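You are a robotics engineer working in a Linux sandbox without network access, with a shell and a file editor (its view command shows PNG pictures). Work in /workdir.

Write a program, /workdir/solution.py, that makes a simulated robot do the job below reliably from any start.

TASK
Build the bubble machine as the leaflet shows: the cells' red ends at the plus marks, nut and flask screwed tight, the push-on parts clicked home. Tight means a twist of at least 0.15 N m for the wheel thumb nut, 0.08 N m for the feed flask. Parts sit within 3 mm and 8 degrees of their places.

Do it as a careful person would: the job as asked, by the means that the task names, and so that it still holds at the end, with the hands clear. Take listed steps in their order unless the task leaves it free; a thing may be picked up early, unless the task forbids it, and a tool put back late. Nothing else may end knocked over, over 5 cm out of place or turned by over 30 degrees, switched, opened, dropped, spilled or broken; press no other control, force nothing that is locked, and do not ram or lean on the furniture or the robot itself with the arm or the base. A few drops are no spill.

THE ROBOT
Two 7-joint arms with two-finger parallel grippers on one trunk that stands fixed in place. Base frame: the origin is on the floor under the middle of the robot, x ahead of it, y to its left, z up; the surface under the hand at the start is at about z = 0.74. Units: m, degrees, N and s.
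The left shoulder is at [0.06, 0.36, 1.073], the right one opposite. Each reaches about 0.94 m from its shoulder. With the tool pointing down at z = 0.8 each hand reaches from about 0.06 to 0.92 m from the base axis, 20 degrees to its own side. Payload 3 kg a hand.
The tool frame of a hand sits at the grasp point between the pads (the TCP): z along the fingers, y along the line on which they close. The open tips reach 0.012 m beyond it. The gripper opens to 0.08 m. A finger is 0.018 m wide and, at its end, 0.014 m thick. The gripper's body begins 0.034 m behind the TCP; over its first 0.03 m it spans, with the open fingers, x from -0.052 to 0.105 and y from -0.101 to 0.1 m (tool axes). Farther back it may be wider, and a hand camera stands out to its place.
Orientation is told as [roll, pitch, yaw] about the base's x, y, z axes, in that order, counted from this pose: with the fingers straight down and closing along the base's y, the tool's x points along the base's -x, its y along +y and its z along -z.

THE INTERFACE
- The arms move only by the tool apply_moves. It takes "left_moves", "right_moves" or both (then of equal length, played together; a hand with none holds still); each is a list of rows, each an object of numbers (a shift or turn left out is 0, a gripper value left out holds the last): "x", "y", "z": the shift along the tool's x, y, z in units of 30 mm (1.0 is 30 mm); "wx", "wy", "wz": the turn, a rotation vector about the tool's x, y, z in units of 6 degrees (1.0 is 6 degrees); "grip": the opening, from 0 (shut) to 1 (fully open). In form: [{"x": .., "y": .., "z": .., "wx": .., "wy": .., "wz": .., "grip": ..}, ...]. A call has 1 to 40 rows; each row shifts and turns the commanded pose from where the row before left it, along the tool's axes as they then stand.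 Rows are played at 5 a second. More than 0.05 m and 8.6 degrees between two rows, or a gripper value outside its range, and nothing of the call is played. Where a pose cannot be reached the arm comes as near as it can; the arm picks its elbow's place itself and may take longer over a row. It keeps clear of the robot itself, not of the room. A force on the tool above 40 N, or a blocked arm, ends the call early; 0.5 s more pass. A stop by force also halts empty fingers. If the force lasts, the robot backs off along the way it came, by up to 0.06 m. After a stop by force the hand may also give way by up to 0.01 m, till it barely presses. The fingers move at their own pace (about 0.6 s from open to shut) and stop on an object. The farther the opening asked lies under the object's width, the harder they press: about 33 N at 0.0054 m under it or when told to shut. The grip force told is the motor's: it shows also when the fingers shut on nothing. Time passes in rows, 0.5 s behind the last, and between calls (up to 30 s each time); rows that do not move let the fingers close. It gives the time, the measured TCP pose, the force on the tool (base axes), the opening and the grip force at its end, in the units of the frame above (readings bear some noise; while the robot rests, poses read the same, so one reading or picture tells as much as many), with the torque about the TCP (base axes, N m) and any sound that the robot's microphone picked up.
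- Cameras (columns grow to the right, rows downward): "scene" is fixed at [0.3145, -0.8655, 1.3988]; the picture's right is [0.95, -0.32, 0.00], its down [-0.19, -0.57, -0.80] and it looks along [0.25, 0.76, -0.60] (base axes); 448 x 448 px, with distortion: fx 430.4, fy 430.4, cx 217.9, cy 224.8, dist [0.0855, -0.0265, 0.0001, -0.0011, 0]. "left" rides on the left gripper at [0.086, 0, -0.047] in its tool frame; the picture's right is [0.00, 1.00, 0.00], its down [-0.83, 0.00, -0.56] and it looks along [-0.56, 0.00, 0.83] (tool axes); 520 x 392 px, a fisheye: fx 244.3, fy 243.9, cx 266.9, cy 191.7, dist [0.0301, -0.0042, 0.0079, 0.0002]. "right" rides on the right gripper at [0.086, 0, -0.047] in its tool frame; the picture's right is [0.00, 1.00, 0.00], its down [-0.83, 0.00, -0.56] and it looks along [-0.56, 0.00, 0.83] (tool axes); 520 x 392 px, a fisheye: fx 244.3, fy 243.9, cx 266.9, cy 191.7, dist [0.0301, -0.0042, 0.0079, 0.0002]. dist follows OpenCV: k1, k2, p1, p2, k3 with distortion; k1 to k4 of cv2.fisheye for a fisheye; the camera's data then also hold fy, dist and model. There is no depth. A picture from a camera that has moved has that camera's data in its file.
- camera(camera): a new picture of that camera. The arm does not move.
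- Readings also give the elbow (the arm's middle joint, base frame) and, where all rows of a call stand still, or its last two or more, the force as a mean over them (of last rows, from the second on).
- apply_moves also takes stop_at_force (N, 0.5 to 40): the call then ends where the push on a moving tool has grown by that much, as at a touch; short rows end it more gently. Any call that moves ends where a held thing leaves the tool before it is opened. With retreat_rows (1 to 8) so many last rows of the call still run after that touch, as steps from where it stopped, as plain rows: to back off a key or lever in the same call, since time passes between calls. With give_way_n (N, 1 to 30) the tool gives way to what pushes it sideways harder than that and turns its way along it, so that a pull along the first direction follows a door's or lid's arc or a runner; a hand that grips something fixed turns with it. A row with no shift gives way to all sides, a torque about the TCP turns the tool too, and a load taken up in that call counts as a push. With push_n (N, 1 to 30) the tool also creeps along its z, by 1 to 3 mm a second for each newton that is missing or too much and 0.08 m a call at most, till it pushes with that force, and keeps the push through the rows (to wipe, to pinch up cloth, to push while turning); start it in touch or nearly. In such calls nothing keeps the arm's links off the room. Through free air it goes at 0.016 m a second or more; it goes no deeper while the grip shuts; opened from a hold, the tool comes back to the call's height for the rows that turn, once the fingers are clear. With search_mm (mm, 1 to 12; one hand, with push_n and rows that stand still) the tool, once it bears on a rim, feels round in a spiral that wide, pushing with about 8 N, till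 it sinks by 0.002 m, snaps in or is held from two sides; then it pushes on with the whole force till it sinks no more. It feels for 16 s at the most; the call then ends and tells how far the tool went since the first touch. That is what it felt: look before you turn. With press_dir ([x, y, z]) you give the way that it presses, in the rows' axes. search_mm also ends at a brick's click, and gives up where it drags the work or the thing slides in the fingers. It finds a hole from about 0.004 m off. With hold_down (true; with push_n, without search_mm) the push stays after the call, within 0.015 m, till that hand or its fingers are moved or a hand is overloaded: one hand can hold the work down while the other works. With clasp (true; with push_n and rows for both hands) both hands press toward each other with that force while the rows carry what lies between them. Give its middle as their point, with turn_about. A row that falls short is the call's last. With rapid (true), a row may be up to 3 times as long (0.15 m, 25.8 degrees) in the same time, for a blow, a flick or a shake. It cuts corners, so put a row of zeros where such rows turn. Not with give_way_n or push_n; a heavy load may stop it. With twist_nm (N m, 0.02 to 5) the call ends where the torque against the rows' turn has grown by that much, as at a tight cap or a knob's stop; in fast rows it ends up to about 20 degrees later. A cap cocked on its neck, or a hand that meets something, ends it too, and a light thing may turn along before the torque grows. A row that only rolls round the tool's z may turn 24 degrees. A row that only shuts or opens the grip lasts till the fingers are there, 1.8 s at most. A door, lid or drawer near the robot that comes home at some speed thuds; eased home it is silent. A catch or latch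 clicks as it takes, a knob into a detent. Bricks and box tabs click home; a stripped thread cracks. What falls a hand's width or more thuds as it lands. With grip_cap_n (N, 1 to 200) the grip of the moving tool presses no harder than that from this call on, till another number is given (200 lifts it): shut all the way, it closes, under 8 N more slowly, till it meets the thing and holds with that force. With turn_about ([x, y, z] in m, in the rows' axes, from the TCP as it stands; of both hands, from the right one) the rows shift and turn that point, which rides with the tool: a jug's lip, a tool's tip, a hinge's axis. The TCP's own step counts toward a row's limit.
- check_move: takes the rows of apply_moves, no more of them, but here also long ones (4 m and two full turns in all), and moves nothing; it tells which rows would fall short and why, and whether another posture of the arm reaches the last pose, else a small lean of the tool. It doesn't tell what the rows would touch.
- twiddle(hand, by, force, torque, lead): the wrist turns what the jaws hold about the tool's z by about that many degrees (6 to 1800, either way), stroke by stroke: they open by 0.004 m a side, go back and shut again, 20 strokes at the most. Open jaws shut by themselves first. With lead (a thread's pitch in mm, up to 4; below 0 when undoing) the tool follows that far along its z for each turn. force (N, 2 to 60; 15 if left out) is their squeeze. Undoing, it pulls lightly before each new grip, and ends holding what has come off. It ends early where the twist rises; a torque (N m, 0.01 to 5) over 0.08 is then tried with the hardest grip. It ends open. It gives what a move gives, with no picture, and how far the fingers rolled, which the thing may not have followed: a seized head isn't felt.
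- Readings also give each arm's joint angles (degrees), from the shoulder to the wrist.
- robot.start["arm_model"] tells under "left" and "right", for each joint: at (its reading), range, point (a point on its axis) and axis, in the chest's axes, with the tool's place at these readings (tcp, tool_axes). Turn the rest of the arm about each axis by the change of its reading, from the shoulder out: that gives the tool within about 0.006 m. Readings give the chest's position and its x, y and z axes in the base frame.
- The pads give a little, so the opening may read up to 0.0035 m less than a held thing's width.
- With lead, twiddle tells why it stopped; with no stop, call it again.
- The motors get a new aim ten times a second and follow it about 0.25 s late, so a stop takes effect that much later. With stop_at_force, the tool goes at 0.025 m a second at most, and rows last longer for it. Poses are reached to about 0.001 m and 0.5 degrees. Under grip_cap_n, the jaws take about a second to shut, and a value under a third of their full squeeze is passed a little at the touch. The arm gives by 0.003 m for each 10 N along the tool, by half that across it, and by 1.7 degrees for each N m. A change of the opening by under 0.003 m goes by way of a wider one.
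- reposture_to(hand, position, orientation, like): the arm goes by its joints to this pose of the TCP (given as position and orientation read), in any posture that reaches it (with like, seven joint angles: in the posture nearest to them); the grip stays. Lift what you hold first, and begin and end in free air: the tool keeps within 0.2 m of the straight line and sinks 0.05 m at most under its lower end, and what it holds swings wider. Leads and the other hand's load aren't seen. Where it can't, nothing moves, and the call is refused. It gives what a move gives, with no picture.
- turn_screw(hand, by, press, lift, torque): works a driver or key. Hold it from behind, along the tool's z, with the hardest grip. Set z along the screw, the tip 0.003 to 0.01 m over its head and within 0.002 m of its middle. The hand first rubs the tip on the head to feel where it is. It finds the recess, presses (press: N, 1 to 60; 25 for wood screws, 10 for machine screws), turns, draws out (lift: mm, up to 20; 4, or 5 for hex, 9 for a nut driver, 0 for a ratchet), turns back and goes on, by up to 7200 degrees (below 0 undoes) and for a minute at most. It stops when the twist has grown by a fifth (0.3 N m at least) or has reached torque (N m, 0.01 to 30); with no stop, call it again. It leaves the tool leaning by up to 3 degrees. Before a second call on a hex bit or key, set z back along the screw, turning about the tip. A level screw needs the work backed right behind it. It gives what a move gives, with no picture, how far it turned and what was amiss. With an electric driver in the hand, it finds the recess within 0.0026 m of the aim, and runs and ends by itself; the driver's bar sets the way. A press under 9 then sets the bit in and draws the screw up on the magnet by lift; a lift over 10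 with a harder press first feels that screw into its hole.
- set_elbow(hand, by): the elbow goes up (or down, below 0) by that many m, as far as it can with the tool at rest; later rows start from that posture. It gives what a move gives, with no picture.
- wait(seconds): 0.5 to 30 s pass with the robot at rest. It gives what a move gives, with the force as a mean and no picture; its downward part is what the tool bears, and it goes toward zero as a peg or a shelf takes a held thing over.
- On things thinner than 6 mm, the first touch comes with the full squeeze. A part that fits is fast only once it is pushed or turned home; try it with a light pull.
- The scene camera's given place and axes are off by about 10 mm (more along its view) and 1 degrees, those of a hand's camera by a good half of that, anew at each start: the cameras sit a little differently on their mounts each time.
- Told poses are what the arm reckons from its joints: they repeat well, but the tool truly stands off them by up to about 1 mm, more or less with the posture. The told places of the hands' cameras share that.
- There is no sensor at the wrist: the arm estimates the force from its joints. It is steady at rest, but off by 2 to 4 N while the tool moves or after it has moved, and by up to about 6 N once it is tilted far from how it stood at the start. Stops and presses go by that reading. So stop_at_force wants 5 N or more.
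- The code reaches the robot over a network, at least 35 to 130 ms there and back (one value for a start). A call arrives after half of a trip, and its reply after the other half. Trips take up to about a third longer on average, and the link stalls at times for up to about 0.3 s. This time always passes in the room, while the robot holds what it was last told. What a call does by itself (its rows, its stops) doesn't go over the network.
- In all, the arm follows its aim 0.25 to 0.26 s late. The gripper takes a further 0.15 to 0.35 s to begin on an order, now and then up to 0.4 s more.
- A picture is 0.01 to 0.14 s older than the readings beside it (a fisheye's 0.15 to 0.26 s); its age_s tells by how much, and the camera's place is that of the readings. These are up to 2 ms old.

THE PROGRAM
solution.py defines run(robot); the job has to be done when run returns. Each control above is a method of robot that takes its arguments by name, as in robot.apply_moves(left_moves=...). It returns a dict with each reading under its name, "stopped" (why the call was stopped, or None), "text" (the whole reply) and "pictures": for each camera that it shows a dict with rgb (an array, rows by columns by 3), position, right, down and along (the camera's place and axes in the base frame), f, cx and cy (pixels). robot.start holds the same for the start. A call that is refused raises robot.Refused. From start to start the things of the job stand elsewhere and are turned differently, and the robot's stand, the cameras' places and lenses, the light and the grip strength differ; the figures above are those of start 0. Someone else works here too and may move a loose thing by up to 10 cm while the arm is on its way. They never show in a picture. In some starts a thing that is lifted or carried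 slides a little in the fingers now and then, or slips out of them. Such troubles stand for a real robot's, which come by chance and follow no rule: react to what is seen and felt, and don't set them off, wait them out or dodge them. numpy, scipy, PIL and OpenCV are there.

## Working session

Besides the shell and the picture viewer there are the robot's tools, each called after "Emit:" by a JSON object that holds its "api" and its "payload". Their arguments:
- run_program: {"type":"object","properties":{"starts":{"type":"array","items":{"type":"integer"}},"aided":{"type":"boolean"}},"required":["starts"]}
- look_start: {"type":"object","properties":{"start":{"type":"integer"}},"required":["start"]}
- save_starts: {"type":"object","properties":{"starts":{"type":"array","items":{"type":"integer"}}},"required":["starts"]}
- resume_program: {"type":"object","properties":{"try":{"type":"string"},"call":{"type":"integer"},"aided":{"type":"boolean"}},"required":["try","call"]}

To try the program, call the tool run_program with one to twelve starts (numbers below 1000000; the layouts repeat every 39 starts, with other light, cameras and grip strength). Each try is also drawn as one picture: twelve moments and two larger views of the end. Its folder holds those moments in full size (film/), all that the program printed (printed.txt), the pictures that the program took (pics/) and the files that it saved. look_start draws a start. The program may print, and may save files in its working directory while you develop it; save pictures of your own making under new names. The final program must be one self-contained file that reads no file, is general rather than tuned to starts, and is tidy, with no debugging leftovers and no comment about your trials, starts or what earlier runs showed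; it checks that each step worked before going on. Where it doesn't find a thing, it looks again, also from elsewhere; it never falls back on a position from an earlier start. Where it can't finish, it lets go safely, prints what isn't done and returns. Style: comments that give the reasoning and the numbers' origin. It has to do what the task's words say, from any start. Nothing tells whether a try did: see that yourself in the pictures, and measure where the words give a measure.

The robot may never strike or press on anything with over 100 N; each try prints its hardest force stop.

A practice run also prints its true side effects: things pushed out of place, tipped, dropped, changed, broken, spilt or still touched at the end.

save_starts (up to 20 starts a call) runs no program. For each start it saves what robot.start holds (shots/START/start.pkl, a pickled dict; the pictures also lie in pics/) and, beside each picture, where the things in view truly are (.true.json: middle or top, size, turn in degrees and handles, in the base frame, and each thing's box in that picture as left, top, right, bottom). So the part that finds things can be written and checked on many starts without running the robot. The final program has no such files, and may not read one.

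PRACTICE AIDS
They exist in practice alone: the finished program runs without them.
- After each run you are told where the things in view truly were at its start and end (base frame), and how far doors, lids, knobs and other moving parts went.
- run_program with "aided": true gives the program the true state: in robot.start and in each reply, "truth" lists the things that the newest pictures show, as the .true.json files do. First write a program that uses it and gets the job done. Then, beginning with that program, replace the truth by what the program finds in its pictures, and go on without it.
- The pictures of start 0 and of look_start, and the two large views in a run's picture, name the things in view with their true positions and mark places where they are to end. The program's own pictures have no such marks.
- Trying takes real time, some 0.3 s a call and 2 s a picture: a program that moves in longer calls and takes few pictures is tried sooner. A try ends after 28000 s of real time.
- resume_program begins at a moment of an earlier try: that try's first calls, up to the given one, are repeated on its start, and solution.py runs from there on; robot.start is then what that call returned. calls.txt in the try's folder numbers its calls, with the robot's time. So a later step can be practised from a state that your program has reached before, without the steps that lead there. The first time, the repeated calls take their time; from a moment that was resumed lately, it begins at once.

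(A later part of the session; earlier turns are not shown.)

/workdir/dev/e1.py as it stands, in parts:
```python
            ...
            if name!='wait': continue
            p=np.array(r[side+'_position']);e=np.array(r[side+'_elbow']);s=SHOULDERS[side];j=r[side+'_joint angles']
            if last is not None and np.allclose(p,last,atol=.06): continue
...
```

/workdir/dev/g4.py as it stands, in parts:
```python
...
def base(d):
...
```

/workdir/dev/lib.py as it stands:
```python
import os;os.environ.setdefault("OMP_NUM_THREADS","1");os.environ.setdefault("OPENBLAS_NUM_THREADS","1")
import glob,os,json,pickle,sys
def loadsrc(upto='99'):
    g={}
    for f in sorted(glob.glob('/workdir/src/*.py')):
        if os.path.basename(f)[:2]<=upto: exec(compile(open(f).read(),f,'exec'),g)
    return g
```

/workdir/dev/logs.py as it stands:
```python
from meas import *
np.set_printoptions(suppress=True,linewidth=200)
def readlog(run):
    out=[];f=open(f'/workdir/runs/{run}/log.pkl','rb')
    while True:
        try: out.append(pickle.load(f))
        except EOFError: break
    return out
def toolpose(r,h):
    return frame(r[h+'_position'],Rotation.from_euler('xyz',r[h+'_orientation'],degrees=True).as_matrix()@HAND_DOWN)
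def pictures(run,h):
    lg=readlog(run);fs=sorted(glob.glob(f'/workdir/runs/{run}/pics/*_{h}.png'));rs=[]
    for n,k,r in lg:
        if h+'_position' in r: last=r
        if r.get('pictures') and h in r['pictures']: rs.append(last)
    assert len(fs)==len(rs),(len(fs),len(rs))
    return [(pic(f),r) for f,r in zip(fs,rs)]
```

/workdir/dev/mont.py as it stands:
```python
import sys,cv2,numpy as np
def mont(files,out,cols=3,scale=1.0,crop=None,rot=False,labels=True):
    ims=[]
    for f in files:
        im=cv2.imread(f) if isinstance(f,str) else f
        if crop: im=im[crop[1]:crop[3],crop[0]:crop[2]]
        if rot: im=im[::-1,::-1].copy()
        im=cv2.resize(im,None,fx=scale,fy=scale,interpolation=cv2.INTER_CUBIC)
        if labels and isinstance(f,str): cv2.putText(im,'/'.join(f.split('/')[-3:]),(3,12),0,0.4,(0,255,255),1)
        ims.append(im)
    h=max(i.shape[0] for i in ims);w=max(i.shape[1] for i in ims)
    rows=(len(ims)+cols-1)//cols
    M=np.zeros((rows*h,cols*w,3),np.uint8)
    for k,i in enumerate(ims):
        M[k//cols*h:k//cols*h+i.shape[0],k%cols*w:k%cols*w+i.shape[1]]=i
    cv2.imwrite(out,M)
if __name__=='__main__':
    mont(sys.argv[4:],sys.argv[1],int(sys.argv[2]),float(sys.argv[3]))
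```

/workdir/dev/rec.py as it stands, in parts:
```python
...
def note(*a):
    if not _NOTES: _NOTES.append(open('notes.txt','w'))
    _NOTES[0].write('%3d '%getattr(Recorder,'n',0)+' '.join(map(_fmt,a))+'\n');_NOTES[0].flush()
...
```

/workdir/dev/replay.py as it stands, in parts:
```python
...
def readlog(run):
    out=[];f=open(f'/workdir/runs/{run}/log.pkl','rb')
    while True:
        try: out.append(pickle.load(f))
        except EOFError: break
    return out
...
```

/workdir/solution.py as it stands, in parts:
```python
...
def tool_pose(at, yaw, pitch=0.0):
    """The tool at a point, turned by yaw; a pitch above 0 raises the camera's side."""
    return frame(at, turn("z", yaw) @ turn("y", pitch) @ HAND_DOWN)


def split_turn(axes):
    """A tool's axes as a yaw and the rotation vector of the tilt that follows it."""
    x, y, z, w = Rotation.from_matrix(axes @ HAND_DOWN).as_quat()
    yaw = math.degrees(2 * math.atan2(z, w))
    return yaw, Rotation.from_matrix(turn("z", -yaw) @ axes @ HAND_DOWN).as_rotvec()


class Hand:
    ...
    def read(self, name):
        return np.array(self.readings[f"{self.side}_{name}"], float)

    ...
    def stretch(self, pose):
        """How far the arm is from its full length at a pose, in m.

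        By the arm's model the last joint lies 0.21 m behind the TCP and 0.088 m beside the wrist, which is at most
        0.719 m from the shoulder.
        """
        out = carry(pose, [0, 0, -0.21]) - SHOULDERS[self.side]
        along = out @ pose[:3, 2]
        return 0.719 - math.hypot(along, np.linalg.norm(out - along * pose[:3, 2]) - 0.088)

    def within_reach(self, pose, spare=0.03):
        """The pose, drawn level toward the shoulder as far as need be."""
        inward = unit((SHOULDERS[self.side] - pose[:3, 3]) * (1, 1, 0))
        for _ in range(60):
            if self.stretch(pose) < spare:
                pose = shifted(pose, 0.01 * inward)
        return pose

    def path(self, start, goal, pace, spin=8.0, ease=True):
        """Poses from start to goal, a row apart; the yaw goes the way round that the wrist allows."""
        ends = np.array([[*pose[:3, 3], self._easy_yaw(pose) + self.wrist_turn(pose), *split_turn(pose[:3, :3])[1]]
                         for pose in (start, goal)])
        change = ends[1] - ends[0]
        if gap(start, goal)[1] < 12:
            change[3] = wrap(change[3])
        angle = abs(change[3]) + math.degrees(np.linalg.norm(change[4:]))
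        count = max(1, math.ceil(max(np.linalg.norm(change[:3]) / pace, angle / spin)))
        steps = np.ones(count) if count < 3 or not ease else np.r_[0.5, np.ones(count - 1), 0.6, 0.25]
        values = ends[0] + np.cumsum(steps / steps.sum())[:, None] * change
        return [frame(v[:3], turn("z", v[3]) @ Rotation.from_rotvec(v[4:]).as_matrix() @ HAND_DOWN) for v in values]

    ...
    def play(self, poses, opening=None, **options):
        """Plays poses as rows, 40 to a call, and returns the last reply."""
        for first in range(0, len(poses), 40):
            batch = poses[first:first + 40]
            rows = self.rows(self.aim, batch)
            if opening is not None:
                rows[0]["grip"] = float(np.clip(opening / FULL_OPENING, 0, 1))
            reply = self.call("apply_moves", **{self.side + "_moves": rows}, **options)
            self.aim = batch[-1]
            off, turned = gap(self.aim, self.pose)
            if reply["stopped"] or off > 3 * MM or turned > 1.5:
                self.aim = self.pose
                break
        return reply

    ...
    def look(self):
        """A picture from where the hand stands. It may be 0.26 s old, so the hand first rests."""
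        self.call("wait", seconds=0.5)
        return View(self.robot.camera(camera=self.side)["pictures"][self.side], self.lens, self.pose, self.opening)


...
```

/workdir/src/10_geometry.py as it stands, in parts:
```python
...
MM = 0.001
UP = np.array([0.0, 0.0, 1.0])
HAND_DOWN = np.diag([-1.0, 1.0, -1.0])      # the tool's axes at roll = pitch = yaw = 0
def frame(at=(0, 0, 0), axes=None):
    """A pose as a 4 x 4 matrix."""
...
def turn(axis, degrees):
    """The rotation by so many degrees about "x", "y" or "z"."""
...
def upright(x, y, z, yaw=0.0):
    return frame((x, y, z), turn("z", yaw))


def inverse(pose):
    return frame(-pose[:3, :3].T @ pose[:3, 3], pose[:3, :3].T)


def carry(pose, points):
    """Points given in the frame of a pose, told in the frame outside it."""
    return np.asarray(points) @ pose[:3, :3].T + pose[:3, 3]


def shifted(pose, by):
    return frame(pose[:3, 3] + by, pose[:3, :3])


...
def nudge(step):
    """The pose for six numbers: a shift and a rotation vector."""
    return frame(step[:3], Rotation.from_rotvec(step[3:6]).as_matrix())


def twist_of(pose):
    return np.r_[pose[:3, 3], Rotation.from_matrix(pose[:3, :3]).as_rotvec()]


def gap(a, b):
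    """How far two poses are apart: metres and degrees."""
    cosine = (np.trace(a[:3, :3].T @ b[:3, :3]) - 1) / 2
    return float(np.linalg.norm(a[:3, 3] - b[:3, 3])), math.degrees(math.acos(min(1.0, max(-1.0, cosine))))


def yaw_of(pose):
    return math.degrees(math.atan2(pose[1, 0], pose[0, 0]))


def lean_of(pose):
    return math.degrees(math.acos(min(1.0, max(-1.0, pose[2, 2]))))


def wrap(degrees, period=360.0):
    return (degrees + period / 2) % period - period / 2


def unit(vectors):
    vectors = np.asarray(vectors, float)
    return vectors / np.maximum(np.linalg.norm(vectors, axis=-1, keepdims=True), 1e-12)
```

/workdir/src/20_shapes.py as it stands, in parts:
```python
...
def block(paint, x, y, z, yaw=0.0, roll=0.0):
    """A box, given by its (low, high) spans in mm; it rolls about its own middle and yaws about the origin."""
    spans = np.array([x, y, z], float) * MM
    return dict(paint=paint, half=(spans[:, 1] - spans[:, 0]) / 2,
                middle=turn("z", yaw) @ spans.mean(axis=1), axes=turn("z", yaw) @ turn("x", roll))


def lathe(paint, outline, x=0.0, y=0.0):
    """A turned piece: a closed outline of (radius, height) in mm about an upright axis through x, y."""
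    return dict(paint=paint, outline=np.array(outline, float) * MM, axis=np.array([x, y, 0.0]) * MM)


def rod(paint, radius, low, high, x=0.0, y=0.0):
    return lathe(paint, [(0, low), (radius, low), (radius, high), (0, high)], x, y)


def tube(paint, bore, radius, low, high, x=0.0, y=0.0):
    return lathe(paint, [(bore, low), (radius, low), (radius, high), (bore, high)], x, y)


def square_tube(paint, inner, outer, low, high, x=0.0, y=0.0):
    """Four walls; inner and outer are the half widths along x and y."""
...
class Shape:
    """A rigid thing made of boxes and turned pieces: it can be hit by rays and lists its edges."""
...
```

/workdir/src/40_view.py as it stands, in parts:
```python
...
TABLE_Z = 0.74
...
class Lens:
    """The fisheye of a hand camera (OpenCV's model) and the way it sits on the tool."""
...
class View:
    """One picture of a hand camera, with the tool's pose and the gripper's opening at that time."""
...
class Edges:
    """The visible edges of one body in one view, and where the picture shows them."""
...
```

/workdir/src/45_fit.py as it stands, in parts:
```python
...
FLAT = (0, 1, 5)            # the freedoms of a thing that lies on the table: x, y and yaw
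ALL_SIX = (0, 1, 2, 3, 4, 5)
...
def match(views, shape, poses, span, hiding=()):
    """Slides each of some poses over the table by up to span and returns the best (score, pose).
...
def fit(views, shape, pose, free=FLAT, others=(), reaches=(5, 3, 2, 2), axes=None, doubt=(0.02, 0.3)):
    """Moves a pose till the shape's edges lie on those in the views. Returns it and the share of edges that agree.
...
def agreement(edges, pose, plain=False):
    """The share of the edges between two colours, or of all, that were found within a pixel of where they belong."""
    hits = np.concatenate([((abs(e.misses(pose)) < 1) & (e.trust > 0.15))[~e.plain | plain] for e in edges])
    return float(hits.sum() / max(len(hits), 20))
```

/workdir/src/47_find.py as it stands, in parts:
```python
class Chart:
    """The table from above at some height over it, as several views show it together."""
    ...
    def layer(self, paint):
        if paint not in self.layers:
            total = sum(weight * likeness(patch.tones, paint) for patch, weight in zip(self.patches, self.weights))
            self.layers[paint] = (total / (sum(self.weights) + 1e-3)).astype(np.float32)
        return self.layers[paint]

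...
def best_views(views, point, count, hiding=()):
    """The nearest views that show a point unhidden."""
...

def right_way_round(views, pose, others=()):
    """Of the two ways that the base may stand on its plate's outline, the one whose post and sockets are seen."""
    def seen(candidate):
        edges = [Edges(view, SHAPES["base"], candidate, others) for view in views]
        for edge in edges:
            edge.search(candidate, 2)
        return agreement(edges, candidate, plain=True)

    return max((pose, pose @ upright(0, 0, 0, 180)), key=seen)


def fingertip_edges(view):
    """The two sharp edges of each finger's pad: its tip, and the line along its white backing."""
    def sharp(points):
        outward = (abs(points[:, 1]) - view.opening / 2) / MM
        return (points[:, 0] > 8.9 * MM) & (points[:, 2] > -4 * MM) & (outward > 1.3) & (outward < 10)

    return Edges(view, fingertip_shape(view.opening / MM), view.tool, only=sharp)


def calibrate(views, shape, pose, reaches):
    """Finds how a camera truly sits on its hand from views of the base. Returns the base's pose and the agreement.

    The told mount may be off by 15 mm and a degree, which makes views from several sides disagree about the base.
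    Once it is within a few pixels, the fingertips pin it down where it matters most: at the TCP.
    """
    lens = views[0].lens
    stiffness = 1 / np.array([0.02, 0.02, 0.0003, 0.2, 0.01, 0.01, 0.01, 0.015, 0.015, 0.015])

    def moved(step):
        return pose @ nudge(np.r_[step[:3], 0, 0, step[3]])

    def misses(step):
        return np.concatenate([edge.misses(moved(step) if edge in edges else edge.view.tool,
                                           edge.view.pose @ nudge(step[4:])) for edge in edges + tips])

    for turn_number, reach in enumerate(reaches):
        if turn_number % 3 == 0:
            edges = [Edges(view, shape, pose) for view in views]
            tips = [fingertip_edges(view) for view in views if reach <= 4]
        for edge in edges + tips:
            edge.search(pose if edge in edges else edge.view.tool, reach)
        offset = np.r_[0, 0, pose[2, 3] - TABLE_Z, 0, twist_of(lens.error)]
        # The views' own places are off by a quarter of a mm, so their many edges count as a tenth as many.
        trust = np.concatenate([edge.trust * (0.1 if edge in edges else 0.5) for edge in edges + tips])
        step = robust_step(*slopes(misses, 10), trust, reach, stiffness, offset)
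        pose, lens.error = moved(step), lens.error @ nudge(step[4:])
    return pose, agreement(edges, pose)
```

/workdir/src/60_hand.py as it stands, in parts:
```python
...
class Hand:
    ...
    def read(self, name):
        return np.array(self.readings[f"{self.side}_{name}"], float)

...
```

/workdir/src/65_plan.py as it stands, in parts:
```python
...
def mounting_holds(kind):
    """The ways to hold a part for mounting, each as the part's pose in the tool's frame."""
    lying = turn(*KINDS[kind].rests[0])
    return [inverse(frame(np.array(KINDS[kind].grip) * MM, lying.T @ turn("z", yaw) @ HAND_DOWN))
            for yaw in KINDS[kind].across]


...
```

```bash
cd /workdir && cp -r src dev/src_007 && cat > src/35_models.py <<'E'
# ---------------------------------------------------------------- the kit
# Sizes are in mm, measured by fitting these models to close pictures; rounded corners make some look a little under
# size. A part's frame sits in the middle of its underside, or under its socket. The base's x runs toward the post;
# the wheel's row and the cells' row lie along it.

DECK = 20.0                                 # the top of the base's plate
WHEEL_ROW, CELL_ROW = 25.1, -42.8
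MOTOR_AT, GEARBOX_AT, DISH_AT, POST_AT, KNOB_AT = -86.6, -11.5, 63.5, 115.5, -109.6
CELLS_AT = (-44.7, 21.5)
PIN_CIRCLE = 32.0                           # the radius on which the hub's six pins stand
CUP_AT = POST_AT - DISH_AT                  # the arm reaches from the post to over the wick


def base_shape(plate_only=False):
    top = 19.2
    pieces = [block("purple", (-133, 133), (-69.4, 69.4), (3.5, top))]
    if plate_only:
        return Shape(*pieces)
    pieces += [block("purple", (POST_AT - 7.9, POST_AT + 7.9), (WHEEL_ROW - 7.9, WHEEL_ROW + 7.9), (top, 91.4)),
               block("purple", (POST_AT - 4, POST_AT + 4), (WHEEL_ROW - 4, WHEEL_ROW + 4), (91.4, 104)),
               tube("purple", 12.9, 15.8, top, 31.2, MOTOR_AT, WHEEL_ROW),
               tube("purple", 21, 24.55, top, 27.2, MOTOR_AT, WHEEL_ROW),
               tube("purple", 27.1, 29.45, top, 25.2, DISH_AT, WHEEL_ROW),
               *square_tube("purple", (18.6, 12.6), (21.35, 15.35), top, 31, GEARBOX_AT, WHEEL_ROW),
               rod("steel", 3, top, 31.3, KNOB_AT, CELL_ROW)]
    ink = (top, top + 0.1)
    for x in CELLS_AT:
        pieces.append(block("white", (x + 16.8, x + 19.2), (-68.5, -58.5), ink))        # the upright of the plus
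        for s in (-1, 1):
            pieces.append(block("white", (x + s * 18 - 5, x + s * 18 + 5), (-64.7, -62.3), ink))
            pieces.append(block("purple", sorted((x + s * 26, x + s * 28.3)), (CELL_ROW - 12.45, CELL_ROW + 12.45),
                                (top, 31.4)))
            pieces += [block("purple", sorted((x + s * 17, x + s * 23)),
                             sorted((CELL_ROW + t * 7.85, CELL_ROW + t * 10.15)), (top, 26.6)) for t in (-1, 1)]
    return Shape(*pieces)


def bossed_disc(paint, bore, radius, thickness, boss, height):
    return lathe(paint, [(bore, 0), (radius, 0), (radius, thickness), (boss, thickness), (boss, height), (bore, height)])


SHAPES = {
    "base": base_shape(),
    "plate": base_shape(plate_only=True),
    "cell": Shape(rod("green", 6.8, 0, 38.7), rod("red", 6.8, 38.7, 48.6), rod("mirror", 2.6, 48.6, 50)),
    "knob": Shape(lathe("black", [(0, 0), (10.5, 0), (10.5, 11.3), (11, 11.8), (11, 16.4), (9.6, 18), (0, 18)])),
    "cover": Shape(block("white", (-65.3, 65.3), (-15.8, 15.8), (0.4, 19.9))),
    "gearbox": Shape(block("yellow", (-18.1, 18.1), (-12.05, 12.05), (0.5, 39.7)), rod("white", 9.1, 39.7, 57.8),
                     rod("mirror", 4, 57.8, 75.8), rod("mirror", 3, 75.8, 91)),
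    "motor": Shape(rod("black", 12, 1, 4.8), rod("mirror", 12, 4.8, 25), rod("steel", 11.8, 25, 25.4),
                   rod("steel", 2, 25.4, 38)),
    "fan": Shape(rod("orange", 7.6, 0, 23.5),
                 *[block("orange", (7, 22), (-7.5, 7.5), (5.8, 6.4), yaw=72 * k, roll=29.6) for k in range(5)]),
    "dish": Shape(lathe("blue", [(0, 0.8), (26.1, 0.8), (26.1, 25.7), (23.1, 25.7), (23.1, 4), (17.3, 4), (17.3, 13.3),
                                 (13.5, 13.3), (13.5, 4), (0, 4)])),
    "duct": Shape(rod("teal", 28.5, 0.3, 55.7)),
    "wick": Shape(rod("olive", 13, 1.7, 51.6)),
    "hub": Shape(bossed_disc("white", 4.1, 41.05, 3.5, 10.9, 17.8),
                 *[block("white", (PIN_CIRCLE - 3.05, PIN_CIRCLE + 3.05), (-3.05, 3.05), (3.5, 15.7), yaw=60 * k)
                   for k in range(6)]),
    "wand": Shape(*square_tube("pink", (3.4, 3.4), (7, 7), 0, 13.9), block("pink", (7, 26.9), (-2.9, 2.9), (0, 3.2)),
                  tube("pink", 12, 16.8, 0, 3.1, 43.4)),
    "nut": Shape(bossed_disc("red", 2.5, 29.65, 2.05, 13.55, 16.85)),
    "arm": Shape(*square_tube("grey", (4.4, 4.4), (8.9, 8.9), 0, 15.8), block("grey", (8.9, 38), (-5.8, 5.8), (0, 7.7)),
                 lathe("grey", [(2, 0), (14.7, 0), (14.7, 16), (10.5, 16), (10.5, 4), (2, 4)], CUP_AT)),
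    # The label goes only part of the way round, so it is left out.
    "flask": Shape(rod("yellow", 9, 0, 15.3),
                   lathe("sky", [(0, 15.3), (10, 15.3), (15, 21), (17, 24), (17, 58.5), (15.5, 60), (0, 60)])),
    "stand": Shape(block("wood", (-28, 28), (-28, 28), (0, 18))),
    "rack": Shape(block("wood", (-40, 40), (-35, 35), (0, 6))),
    # An A3 sheet that leans back by 24 degrees; its frame sits under the middle of its foot, with y to the back.
    "leaflet": Shape(block("white", (-217.5, 217.5), (62, 64), (-13.4, 296.6), roll=-24)),
}


@functools.cache
def gripper_shape(opening):
    """The gripper in the tool's frame, at an opening in mm, a little larger than pictures and touch show it."""
    pieces = [block("white", (-23, 23), (-104, 104), (-66, -34)), block("white", (-32, 32), (-104, 104), (-105, -66)),
              block("black", (-53, -28), (-17, 17), (-80, -44))]
    for s in (-1, 1):
        for paint, half, inner, outer, z in (("black", 9.5, 0, 14.5, (-10, 12)), ("white", 10, 4, 19, (-10, -2)),
                                             ("white", 11, 4, 27, (-34, -10))):
            pieces.append(block(paint, (-half, half), sorted((s * (opening / 2 + inner), s * (opening / 2 + outer))), z))
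    return Shape(*pieces)


def fingertip_shape(opening):
    """The faces of the fingertips that the camera sees: a black pad on a white backing, at an opening in mm."""
    return Shape(*[block(paint, (8, 9), sorted((s * (opening / 2 + inner), s * (opening / 2 + outer))), (-9, 9.8))
                   for s in (-1, 1) for paint, inner, outer in (("black", 0, 9.8), ("white", 9.8, 14.3))])
E
cat dev/a8.py dev/cam.py | head -70; sed -n 1,30p dev/cal5.py
```

```text
from cal5 import *
import time
if 'b' in sys.argv[1]:
  for run in RUNS5:
    V,B=views5(run)
    for vs in (V[:10],V[10:]):
      ref=twist_of(vs[0].lens.error);out=[]
      for sub in ((0,1,2,3,4,5,6,7),(1,2,3,5,6),(1,3,5)):
        t0=time.time();vs[0].lens.error=np.eye(4);W=[vs[i] for i in sub];p=find_plate([vs[7]])
        p,a=calibrate(W,SHAPES['plate'],p,(16,12,8,5,3,2));e1=twist_of(vs[0].lens.error)-ref;p=right_way_round(W,p);p,a=calibrate(W,SHAPES['base'],p,(2,2,2));e=twist_of(vs[0].lens.error)-ref
        out.append(f'{round(wrap(yaw_of(p)-yaw_of(B)),1)} {a:.2f} {(e1[:3]*1e3).round(1)} {(e[:3]*1e3).round(1)} {np.degrees(np.linalg.norm(e[3:])):.2f} {time.time()-t0:.0f}s')
      print(' | '.join(out))
if 's' in sys.argv[1]:
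  for run in RUNS5:
    V,B=views5(run);t0=time.time();W=Bench();W.base.pose=B;W.leaflet.pose=find_leaflet(V,B)
    W.search(W.parts,V);W.search([p for p in W.parts if p.pose is None],V,True);T=[truepose(t) for t in C.truth(int(run.split('start')[1]))];o=[]
    for p in W.parts:
        e=[np.linalg.norm(carry(q,p.shape.middle)-p.middle)*1e3 for k,q in T if k==p.kind and p.pose is not None]
        o.append(f"{p.kind} {p.merit:.2f}"+(f"({min(e):.1f})" if e else '' if p.pose is not None else '(NONE)'))
    print(run,'%.0fs'%(time.time()-t0),', '.join(o))
import numpy as np,cv2,json,pickle
class Cam:
    def __init__(s,d):
        s.p=np.array(d['position'],float);s.R=np.array([d['right'],d['down'],d['along']],float).T
        u,_,vt=np.linalg.svd(s.R);s.R=u@vt
        s.K=np.array([[d['f'],0,d['cx']],[0,d.get('fy',d['f']),d['cy']],[0,0,1.]]);s.D=np.array(d['dist'],float);s.fish=d['model']=='fisheye'
        s.rgb=d.get('rgb')
    def proj(s,P):
        P=np.asarray(P,float);sh=P.shape[:-1];q=(P.reshape(-1,3)-s.p)@s.R
        if s.fish:
            r=np.hypot(q[:,0],q[:,1])+1e-12;t=np.arctan2(r,q[:,2]);t2=t*t;k=s.D
            td=t*(1+t2*(k[0]+t2*(k[1]+t2*(k[2]+t2*k[3]))))
            uv=np.stack([s.K[0,0]*td*q[:,0]/r+s.K[0,2],s.K[1,1]*td*q[:,1]/r+s.K[1,2]],1)
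        else:
            uv=cv2.projectPoints(q,np.zeros(3),np.zeros(3),s.K,s.D)[0][:,0]
        return uv.reshape(sh+(2,))
    def ray(s,uv):
        uv=np.asarray(uv,float);sh=uv.shape[:-1];uv=uv.reshape(-1,2)
        if s.fish:
            x=(uv[:,0]-s.K[0,2])/s.K[0,0];y=(uv[:,1]-s.K[1,2])/s.K[1,1];td=np.hypot(x,y)+1e-12;t=td.copy();k=s.D
            for _ in range(12):
                t2=t*t;t=td/(1+t2*(k[0]+t2*(k[1]+t2*(k[2]+t2*k[3]))))
            d=np.stack([np.sin(t)*x/td,np.sin(t)*y/td,np.cos(t)],1)
        else:
            n=cv2.undistortPoints(uv[:,None],s.K,s.D)[:,0];d=np.c_[n,np.ones(len(n))];d/=np.linalg.norm(d,axis=1)[:,None]
        return (d@s.R.T).reshape(sh+(3,))
    def onz(s,uv,z):
        d=s.ray(uv);return s.p+d*((z-s.p[2])/d[...,2:3])
def load(png):
    d=json.load(open(png[:-4]+'.json'));d['rgb']=cv2.imread(png)[:,:,::-1].copy();return Cam(d)
def tri(obs):
    A=np.zeros((3,3));b=np.zeros(3)
    for c,uv in obs:
        d=c.ray(uv);M=np.eye(3)-np.outer(d,d);A+=M;b+=M@c.p
    return np.linalg.solve(A,b)
def truth(s):
    T={}
    for c in ['scene','left','right']:
        for t in json.load(open(f'/workdir/shots/{s}/pics/000_{c}.true.json'))['things']:
            T[(t['name'],tuple(t['centre']))]=t
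    return list(T.values())
def ortho(c,x0,x1,y0,y1,z,res):
    # picture with base x up and base y to the left
    xs=np.arange(x1,x0,-res);ys=np.arange(y1,y0,-res)
    X,Y=np.meshgrid(xs,ys,indexing='ij');uv=c.proj(np.stack([X,Y,np.full_like(X,z)],-1)).astype(np.float32)
    return cv2.remap(c.rgb,uv[...,0],uv[...,1],cv2.INTER_CUBIC)
from logs import *
from mont import mont
def crop(v,P,size,out=330,gain=1.3):
    P=np.array(P);e=v.pose[:3,3];z=unit(P-e);x=unit(np.cross(z,UP+[1e-3,0,0]));y=np.cross(z,x)
    g=(np.arange(out)/out-.5)*size;pts=P+g[None,:,None]*x+g[:,None,None]*y
    return np.clip(v.sample(v.project(pts))[:,:,::-1]*gain,0,255).astype(np.uint8)
RUNS5=['005_start3','005_start8','005_start9','005_start16','005_start23','005_start33']
def views5(run):
    f=f'cache_{run}.pkl';c=pickle.load(open(f,'rb')) if os.path.exists(f) else None
    lg=readlog(run);t=[t for t in lg[0][2]['truth'] if t['name']=='machine base'][0];out={};poses={}
    for h in ('right','left'):
        P=pictures(run,h)[1:];L=Lens(P[0][0]);V=[View(p,L,toolpose(r,h),r[h+'_gripper_width']) for p,r in P];out[h]=V
        if c: L.error=c[h];continue
        W=[v for v in V if v.opening>.07];pose,_=calibrate(W,SHAPES['plate'],upright(*t['centre'][:2],.74,t['yaw']),(16,12,8,5,3,2));poses[h],_=calibrate(W,SHAPES['base'],pose,(4,3,2,2,2))
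    if not c:
        c={h:out[h][0].lens.error for h in out};c['base']=poses['right'];pickle.dump(c,open(f,'wb'))
    return out['right']+out['left'],c['base']
NAME={'battery cell':'cell','wheel gearbox':'gearbox','drip dish':'dish','foam wick':'wick','bubble wand':'wand','wheel hub':'hub','battery cover':'cover','speed knob':'knob','fan motor':'motor','machine base':'base'}
def truepose(t):
    k=NAME[t['name']];p=upright(*t['centre'][:2],.74,t['yaw'])
    if k=='wand': p=p@frame((-.0265,0,0))
    if k=='cell': p=upright(*t['centre'],t['yaw'])@frame(axes=turn('y',90))@frame((0,0,-.025))
    return k,p
if __name__=='__main__':
    for r in RUNS5: views5(r)
```

```bash
cd /workdir && cat > src/37_kinds.py <<'E'
@dataclasses.dataclass(frozen=True)
class Kind:
    """What the robot knows of one sort of part. Lengths are in mm, in the part's frame."""

    name: str
    paint: str                  # the paint to look for first
    repeat: int                 # it looks and fits the same after this turn about its z; 0 for a round part
    rests: tuple                # the ways it may lie, as turns from upright; it is mounted the first way
    grip: tuple = (0, 0, 0)     # where the TCP goes to mount it
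    width: float = 0.0          # what the fingers then close on
    depth: float = 0.0          # how far it slides home from where it may first touch the machine
    across: tuple = (0,)        # the yaws of the tool that suit the grip, apart from the part's own repeats
    snaps: bool = False         # whether it is a push-on part that clicks home
    torque: float = 0.0         # N m to screw it tight: a third more than the task asks
    squeeze: float = 30.0       # N


UPRIGHT, ON_SIDE, ON_FLANK, UPSIDE_DOWN = ("y", 0), ("y", 90), ("x", 90), ("y", 180)
# The fingertips reach 12 mm beyond the TCP, so each grip is high enough for them to clear what lies below.
KINDS = {
    "cell": Kind("battery cell", "green", 0, (ON_SIDE, UPRIGHT), (-6.5, 0, 25), 13.6, 11.5, (0, 180)),
    "knob": Kind("speed knob", "black", 0, (UPRIGHT, ON_SIDE), (0, 0, 15), 22, 11.5, snaps=True),
    "cover": Kind("battery cover", "white", 180, (UPRIGHT, ON_FLANK), (0, 0, 16), 31.6, 14, snaps=True),
    "gearbox": Kind("wheel gearbox", "yellow", 180, (UPRIGHT, ON_SIDE, ON_FLANK), (0, 0, 59), 18, 11,
                    (0, 30, 60, 90, 120, 150)),
    "motor": Kind("fan motor", "steel", 0, (UPRIGHT, ON_SIDE), (0, 0, 26), 24, 11.5, snaps=True),
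    "fan": Kind("fan", "orange", 72, (UPRIGHT, ("y", 122)), (0, 0, 25.5), 15.4, 12, (0, 18, 36, 54), snaps=True),
    "dish": Kind("drip dish", "blue", 0, (UPRIGHT, UPSIDE_DOWN, ON_SIDE), (0, 0, 24), 52, 5.5),
    "duct": Kind("air duct", "teal", 0, (UPRIGHT, ON_SIDE), (0, 0, 50), 57, 50, snaps=True),
    "wick": Kind("foam wick", "olive", 0, (UPRIGHT, ON_SIDE), (0, 0, 48), 26, 9.5, squeeze=15),
    "hub": Kind("wheel hub", "white", 60, (UPRIGHT, UPSIDE_DOWN), (0, 0, 19), 21.8, 33),
    "wand": Kind("bubble wand", "pink", 360, (UPRIGHT, ("y", 169), ("x", 50), ("x", -50)), (2, 0, 14), 14, 13, (0, 180)),
    "nut": Kind("wheel thumb nut", "red", 0, (UPRIGHT, UPSIDE_DOWN, ("y", 138)), (0, 0, 17.5), 27, 15, torque=0.2),
    "arm": Kind("feed arm", "grey", 360, (UPRIGHT, UPSIDE_DOWN, ON_FLANK, ("x", -90)), (0, 0, 14.5), 17.8, 12, (0, 180),
                snaps=True),
    "flask": Kind("feed flask", "sky", 0, (UPRIGHT, ON_SIDE, UPSIDE_DOWN), (0, 0, 50), 34, 12, torque=0.11),
    "stand": Kind("flask stand", "wood", 90, (UPRIGHT,)),
    "rack": Kind("cell rack", "wood", 180, (UPRIGHT,)),
}


def resting(kind, way, x, y, yaw):
    """The pose of a thing that lies on the table in one of its ways, with its middle over x, y."""
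    shape, tipped = SHAPES[kind], frame(axes=turn(*way))
    middle = carry(tipped, shape.middle)
    lowest = 0 if way == UPRIGHT else carry(tipped, shape.crease_points)[:, 2].min()
    return upright(x, y, TABLE_Z, yaw) @ shifted(tipped, -np.array([middle[0], middle[1], lowest]))


def resting_poses(kind, ways, x, y):
    """All the poses that it may have there, 12 degrees apart."""
    return [resting(kind, way, x, y, yaw) for way in ways
            for yaw in range(0, (KINDS[kind].repeat or 1) if way in (UPRIGHT, UPSIDE_DOWN) else 360, 12)]


def settled(kind, pose):
    """A fitted pose without what pictures can't tell: a slight lean of a standing part, the roll of a round one."""
    if lean_of(pose) < 6:
        return upright(*pose[:3, 3], yaw_of(pose))
    if KINDS[kind].repeat or lean_of(pose) > 174:
        return pose
    level = unit(np.cross(UP, pose[:3, 2]))
    return frame(pose[:3, 3], np.column_stack([np.cross(level, pose[:3, 2]), level, pose[:3, 2]]))


def mounting_plan():
    """The leaflet's steps in their order: the sort of part, what it goes on, and the seats there that take one each."""
    def seat(x, y, z, yaw=0.0):
        return upright(x * MM, y * MM, z * MM, yaw)

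    # A cell's z points to its red end, and the plus marks are at the post's side.
    return [("cell", "base", [seat(x - 25, CELL_ROW, DECK + 7) @ frame(axes=turn(*ON_SIDE)) for x in CELLS_AT]),
            ("knob", "base", [seat(KNOB_AT, CELL_ROW, DECK)]),
            ("cover", "base", [seat(np.mean(CELLS_AT), CELL_ROW, DECK)]),
            ("gearbox", "base", [seat(GEARBOX_AT, WHEEL_ROW, DECK)]),
            ("motor", "base", [seat(MOTOR_AT, WHEEL_ROW, DECK)]),
            ("fan", "base", [seat(MOTOR_AT, WHEEL_ROW, DECK + 26)]),
            ("dish", "base", [seat(DISH_AT, WHEEL_ROW, DECK)]),
            ("duct", "base", [seat(MOTOR_AT, WHEEL_ROW, DECK)]),
            ("wick", "dish", [seat(0, 0, 4)]),
            ("hub", "gearbox", [seat(0, 0, 58)]),
            ("wand", "hub", [seat(0, 0, 3.5, 60 * k) @ seat(PIN_CIRCLE, 0, 0) for k in range(6)]),
            ("nut", "hub", [seat(0, 0, 18)]),
            ("arm", "base", [seat(POST_AT, WHEEL_ROW, 92, 180)]),
            ("flask", "arm", [seat(CUP_AT, 0, 4)])]
E
python - <<'E'
import re
p='/workdir/src/47_find.py';s=open(p).read()
s=s.replace("np.array([0.02, 0.02, 0.0003, 0.2,","np.array([0.02, 0.02, 0.001, 0.2,")
open(p,'w').write(s)
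E
cat > src/50_bench.py <<'E'
# ---------------------------------------------------------------- what lies on the table

# In the order in which they are looked for: plain white, grey and black things are told apart by what is left over.
KIT = ["hub", "cover", "rack", "stand", "duct", "dish", "nut", "gearbox", "wick", "flask", "fan", *["wand"] * 6,
       "cell", "cell", "arm", "knob", "motor"]
FIXTURES = ("rack", "stand")        # parts may lie on them; they stay where they are
SURE = 0.55                 # the least merit of a find: true ones reach 0.7 to 0.9, look-alikes about 0.4


class Thing:
    """One thing on the bench."""

    def __init__(self, kind):
        self.kind, self.shape = kind, SHAPES[kind]
        self.pose = None            # in the room; None while it is held or not found
        self.last_seen = None       # the point to look at when it has gone missing
        self.parent = None          # once it is mounted: what it sits on,
        self.seat = None            # and its pose on that

    def __str__(self):
        return f"the {KINDS[self.kind].name if self.kind in KINDS else self.kind}"

    @property
    def middle(self):
        return carry(self.pose, self.shape.middle)

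    @property
    def loose(self):
        """Whether it is a part of the kit that isn't mounted yet."""
        return self.kind in KINDS and self.kind not in FIXTURES and self.parent is None

    def lose(self, near=None):
        self.last_seen = self.middle if near is None else near
        self.pose = self.parent = None


class Bench:
    """The things on the table and where they were last seen."""

    def __init__(self):
        self.base, self.leaflet = Thing("base"), Thing("leaflet")
        self.parts = [Thing(kind) for kind in KIT]
        self.top = np.zeros((0, 3))         # points of the table top, well inside its edges

    def things(self, without=()):
        return [t for t in (self.base, self.leaflet, *self.parts) if t.pose is not None and t not in without]

    def bodies(self, without=()):
        return [(thing.shape, thing.pose) for thing in self.things(without)]

    def cloud(self, without=()):
        return np.concatenate([np.zeros((0, 3)), *(carry(pose, shape.skin) for shape, pose in self.bodies(without))])

    def place(self, thing, pose):
        """Notes a new pose for a thing and all that is mounted on it."""
        thing.pose = pose
        if thing.parent:
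            thing.seat = inverse(thing.parent.pose) @ pose
        for part in self.parts:
            if part.parent is thing:
                self.place(part, pose @ part.seat)

    def chart_top(self, views):
        """Notes where there is table to set things on: all that looks like it, with the things on it filled in."""
        chart = Chart(views, 0)
        top = cv2.morphologyEx((chart.layer("table") > 0.5).astype(np.uint8), cv2.MORPH_CLOSE, np.ones((21, 21)))
        inside = cv2.distanceTransform(top, cv2.DIST_L2, 3) * chart.STEP > 0.07
        self.top = chart.points[::3, ::3][inside[::3, ::3]]

    def measure(self, thing, views, poses, span):
        """The best (merit, pose) for a loose thing near some poses; the merit joins its outline and its edges."""
        others = self.bodies([thing])
        score, pose = match(views, thing.shape, poses, span, others)
        if score < 0.25:
            return 0.0, pose
        pose, agreed = fit(views, thing.shape, pose, FLAT, others)
        if len(views) > 1 and (lean_of(pose) > 1 or thing.kind == "flask"):
            # It may lie on the rack, lean on its edge or stand in the stand, which takes two views to tell.
            pose, agreed = fit(views, thing.shape, pose, ALL_SIX, others, (5, 3, 2, 2, 2), doubt=(0.01, 0.2))
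        return math.sqrt(score * agreed), settled(thing.kind, pose)

    def search(self, things, views, any_way=False):
        """Looks all over the views for things whose place isn't known, one after the other."""
        charts = {}
        for thing in things:
            kind = KINDS[thing.kind]
            height = 20 * MM if thing.shape.high[2] > 24.5 * MM and thing.kind != "cell" else 5 * MM
            if height not in charts:
                charts[height] = Chart(views, height, [(t.shape, t.pose) for t in (self.base, self.leaflet)
                                                       if t.pose is not None])
            taken = self.cloud([t for t in self.things() if t not in self.parts or t.kind in FIXTURES])
            best, radius = (SURE, None), thing.shape.radius
            spots = charts[height].spots(kind.paint, min(radius, 0.06 if height < 10 * MM else 0.02), taken)
            for spot, ways in itertools.product(itertools.islice(spots, 4), (kind.rests[:1], kind.rests[1:])):
                near = best_views(views, spot, 3, self.bodies())
                if near and ways and (any_way or ways[0] == kind.rests[0]):
                    found = self.measure(thing, near, resting_poses(thing.kind, ways, *spot[:2]), 0.012 + 0.3 * radius)
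                    if found[0] > best[0] and not self.overlaps(thing, found[1]):
                        best = found
                if best[0] > 0.75:
                    break
            thing.pose = best[1]
            note("  search", thing.kind, best[0], *(() if best[1] is None else (thing.middle / MM, lean_of(thing.pose))))  # dev

    def overlaps(self, thing, pose):
        """Whether a find shares its room with a part that is already known, and so is that part over again."""
        points = carry(pose, thing.shape.skin)
        cloud = self.cloud([t for t in self.things() if t is thing or t not in self.parts or t.kind in FIXTURES])
        return len(cloud) > 0 and np.mean(KDTree(cloud).query(points)[0] < 4 * MM) > 0.3

    def notice(self, view, load=()):
        """Gives up the places of loose things where a view shows bare table, and returns those things."""
        gone = []
        for thing in self.things():
            if thing in self.parts and thing.parent is None and np.linalg.norm(thing.middle - view.eye) < 0.35:
                score = match([view], thing.shape, [thing.pose], 3 * MM, [*self.bodies([thing]), *load])[0]
                if score < -0.25:
                    note("  gone", thing.kind, score)  # dev
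                    thing.lose()
                    gone.append(thing)
        return gone

    def measure_base(self, view, load=()):
        """Measures the base anew and returns whether it is still about there.

        The arm's own error of up to a mm changes with its posture, so the base is let rise and lean a little: that
        puts its sockets where this posture will find them.
        """
        flat = upright(*self.base.pose[:2, 3], TABLE_Z, yaw_of(self.base.pose))
        pose, agreed = fit([view], self.base.shape, flat, ALL_SIX, [*self.bodies([self.base]), *load], (8, 5, 3, 2, 2),
                           doubt=((5 * MM, 5 * MM, MM), (0.002, 0.002, 0.05)))
        note("  base", agreed, twist_of(inverse(self.base.pose) @ pose) / MM)  # dev
        if agreed > 0.45:
            self.place(self.base, pose)
        return agreed > 0.45

    def measure_mounted(self, part, view, load=()):
        """Measures where a part that others go on sits within the play of its seat; the hub turns freely."""
        others, found = [*self.bodies([part]), *load], []
        for yaw in (0, -7, 7, -14, 14) if part.kind == "hub" else (0,):
            pose, agreed = fit([view], part.shape, part.pose @ upright(0, 0, 0, yaw), FLAT, others, (4, 2, 2, 2, 2),
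                               doubt=(MM, 0.1))
            found.append((agreement_at([view], part.shape, pose, others), agreed, pose))
        merit, agreed, pose = max(found, key=lambda entry: entry[0])
        note("  parent", part.kind, merit, agreed, twist_of(inverse(part.pose) @ pose) / MM, yaw_of(inverse(self.base.pose) @ pose))  # dev
        if agreed > 0.4:
            self.place(part, pose)
E
python - <<'E'
p='/workdir/src/47_find.py';s=open(p).read()
a=s.index('    def seen(candidate):');b=s.index('def fingertip_edges')
s=s[:a]+'''    return max((pose, pose @ upright(0, 0, 0, 180)), key=lambda way: agreement_at(views, SHAPES["base"], way))


'''+s[b:]
s=s.replace("def right_way_round(views, pose, others=()):","def right_way_round(views, pose):")
open(p,'w').write(s)
p='/workdir/src/45_fit.py';s=open(p).read().rstrip('\n')
s+='''


def agreement_at(views, shape, pose, others=()):
    """The share of all the edges that the views show where a pose puts them."""
    edges = [Edges(view, shape, pose, others) for view in views]
    for edge in edges:
        edge.search(pose, 2)
    return agreement(edges, pose, plain=True)
'''
open(p,'w').write(s)
E
```

```text
(no output)
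```

```bash
cd /workdir && cat > src/60_hand.py <<'E'
# ---------------------------------------------------------------- hands

SHOULDERS = {"left": np.array([0.06, 0.36, 1.073]), "right": np.array([0.06, -0.36, 1.073])}
SIDES = {"left": 1.0, "right": -1.0}
FULL_OPENING = 80.0                     # mm
ROW_SHIFT, ROW_TURN = 0.03, 6.0         # the units of a row
BRISK, STEADY, GENTLE = 0.045, 0.02, 0.005      # metres a row; the limit is 0.05
TOUCH = 7.0                             # N: safely over the 4 N by which the force reading wanders in motion
WRIST = (0, 0, -0.21)                   # where the last joint lies in the tool's frame, by the arm's model


def tool_pose(at, yaw, pitch=0.0):
    """The tool at a point, turned by yaw; a pitch above 0 raises the camera's side."""
    return frame(at, turn("z", yaw) @ turn("y", pitch) @ HAND_DOWN)


def backed(tool, distance):
    """A tool's pose drawn back along its fingers."""
    return tool @ frame((0, 0, -distance))


def split_turn(axes):
    """A tool's axes as a yaw and the rotation vector of the tilt that follows it."""
    _, _, z, w = Rotation.from_matrix(axes @ HAND_DOWN).as_quat()
    yaw = math.degrees(2 * math.atan2(z, w))
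    return yaw, Rotation.from_matrix(turn("z", -yaw) @ axes @ HAND_DOWN).as_rotvec()


class Hand:
    """One arm with its gripper and camera. Openings are in mm."""

    def __init__(self, robot, side, readings):
        self.robot, self.side, self.readings = robot, side, readings
        self.lens = Lens(robot.start["pictures"][side])
        self.aim = self.pose            # rows count from the pose last commanded, not from the one reached
        self.part = None                # what it holds,
        self.hold = None                # and that part's pose in the tool's frame

    def read(self, name):
        return np.array(self.readings[f"{self.side}_{name}"], float)

    @property
    def pose(self):
        axes = Rotation.from_euler("xyz", self.read("orientation"), degrees=True).as_matrix()
        return frame(self.read("position"), axes @ HAND_DOWN)

    @property
    def opening(self):
        return float(self.read("gripper_width")) / MM

    @property
    def load(self):
        """What it holds, as a list of bodies."""
        return [(self.part.shape, self.pose @ self.hold)] if self.part else []

    def easy_yaw(self, point):
        """The tool's yaw at a point with the last joint in the middle of its range of -209 to 119 degrees."""
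        out = point[:2] - SHOULDERS[self.side][:2]
        return math.degrees(math.atan2(out[1], out[0])) - 45 * SIDES[self.side]

    def wrist_turn(self, pose):
        """How far the last joint is from the middle of its range at a pose, with the elbow up."""
        return wrap(split_turn(pose[:3, :3])[0] - self.easy_yaw(pose[:3, 3]))

    def stretch(self, pose):
        """How far the arm is from its full length at a pose, in m.

        By the arm's model the last joint lies 0.088 m beside the wrist, which is at most 0.719 m from the shoulder.
        """
        out = carry(pose, WRIST) - SHOULDERS[self.side]
        along = out @ pose[:3, 2]
        return 0.719 - math.hypot(along, np.linalg.norm(out - along * pose[:3, 2]) - 0.088)

    def within_reach(self, pose, spare=0.03):
        """The pose, drawn level toward the shoulder as far as need be."""
        inward = unit((SHOULDERS[self.side] - pose[:3, 3]) * (1, 1, 0))
        for _ in range(60):
            if self.stretch(pose) < spare:
                pose = shifted(pose, 0.005 * inward)
        return pose

    def path(self, start, goal, pace, spin=8.0, ease=True):
        """Poses from start to goal, a row apart; the yaw goes the way round that the wrist allows."""
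        ends = np.array([[*pose[:3, 3], self.easy_yaw(pose[:3, 3]) + self.wrist_turn(pose), *split_turn(pose[:3, :3])[1]]
                         for pose in (start, goal)])
        change = ends[1] - ends[0]
        if gap(start, goal)[1] < 12:
            change[3] = wrap(change[3])
        angle = abs(change[3]) + math.degrees(np.linalg.norm(change[4:]))
        count = max(1, math.ceil(max(np.linalg.norm(change[:3]) / pace, angle / spin)))
        steps = np.ones(count) if count < 3 or not ease else np.r_[0.5, np.ones(count - 1), 0.6, 0.25]
        values = ends[0] + np.cumsum(steps / steps.sum())[:, None] * change
        return [frame(v[:3], turn("z", v[3]) @ Rotation.from_rotvec(v[4:]).as_matrix() @ HAND_DOWN) for v in values]

    def call(self, name, **arguments):
        reply = getattr(self.robot, name)(**arguments)
        self.readings.update(reply)
        return reply

    def play(self, poses, opening=None, **options):
        """Plays poses as rows, 40 to a call, and returns the last reply."""
        scale = np.repeat([ROW_SHIFT, math.radians(ROW_TURN)], 3)
        for first in range(0, len(poses), 40):
            batch = poses[first:first + 40]
            rows = [dict(zip(("x", "y", "z", "wx", "wy", "wz"), map(float, twist_of(inverse(a) @ b) / scale)))
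                    for a, b in zip([self.aim, *batch], batch)]
            if opening is not None:
                rows[0]["grip"] = float(np.clip(opening / FULL_OPENING, 0, 1))
            reply = self.call("apply_moves", **{self.side + "_moves": rows}, **options)
            off, turned = gap(batch[-1], self.pose)
            # The arm lands within 0.3 mm of its aim, so half of a small miss is taken for an error in the aim.
            share = 1.0 if reply["stopped"] or "push_n" in options or off > MM or turned > 1 else 0.5
            self.aim = batch[-1] @ nudge(share * twist_of(inverse(batch[-1]) @ self.pose))
            if reply["stopped"] or off > 0.01:
                break
        return reply

    def move(self, *goals, pace=BRISK, opening=None, **options):
        poses = []
        for start, goal in zip([self.aim, *goals], goals):
            poses += self.path(start, goal, pace)
        return self.play(poses, opening, **options)

    def feel(self, goal):
        """Moves slowly toward a pose till it touches something."""
        return self.move(goal, pace=GENTLE, stop_at_force=TOUCH)

    def press(self, force, **options):
        """Pushes straight down with a force for a second, or as long as a search takes."""
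        way = [float(value) for value in -self.aim[2, :3]]
        return self.play([self.aim] * 5, push_n=force, press_dir=way, **options)

    def raise_elbow(self):
        """The elbow sags sideways over many moves, which uses up the last joint's range; this puts it back on top."""
        shoulder = SHOULDERS[self.side]
        aside = np.cross(unit((carry(self.pose, WRIST) - shoulder) * (1, 1, 0)), self.read("elbow") - shoulder)[2]
        if abs(aside) > 0.09:
            before = self.pose  # dev
            self.call("set_elbow", hand=self.side, by=0.3)
            self.aim = self.pose
            note("  elbow", self.side, aside, np.cross(unit((carry(self.pose, WRIST) - shoulder) * (1, 1, 0)), self.read("elbow") - shoulder)[2], gap(before, self.pose)[0] / MM)  # dev

    def unwind(self):
        """Rolls the tool back from the end of the last joint's range, where screwing leaves it."""
        wound = self.read("joint angles")[6] + 45
        count = int(max(0, abs(wound) - 70) / 20)
        if count:
            self.play([self.aim @ upright(0, 0, 0, -SIDES[self.side] * math.copysign(20, -wound) * (k + 1))
                       for k in range(count)])

    def look(self):
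        """A picture from where the hand stands. It may be 0.26 s old, so the hand first rests."""
        self.call("wait", seconds=0.5)
        picture = self.robot.camera(camera=self.side)["pictures"][self.side]
        return View(picture, self.lens, self.pose, self.opening * MM)
E
python - <<'E'
# sign check for unwind
import sys;sys.path.insert(0,'/workdir/dev')
from replay import *
globals().update(loadsrc('60'))
for run,side in (('007_start9','right'),('007_start33','left')):
    lg=readlog(run)
    for n,(name,kw,r) in enumerate(lg):
        if name=='twiddle' and kw['hand']==side:
            for m in (n-1,n):
                h=Hand.__new__(Hand);h.side=side;h.readings=lg[m][2];print(side,h.wrist_turn(h.pose),h.read('joint angles'))
E
```

```text
right 15.408121721683813 [ 92.6  38.9 -61.5 125.   49.6  46.2 -93.3]
right 174.91143202252692 [ 75.   26.4 -42.9 127.2  30.8  37.2 118.7]
left 5.6254436787315 [ 76.4  47.7 -39.7  87.5  34.1  56.9 -57.6]
left -164.61204216630097 [  14.6   46.9   39.3   88.6  -34.6   56.1 -190.7]
```

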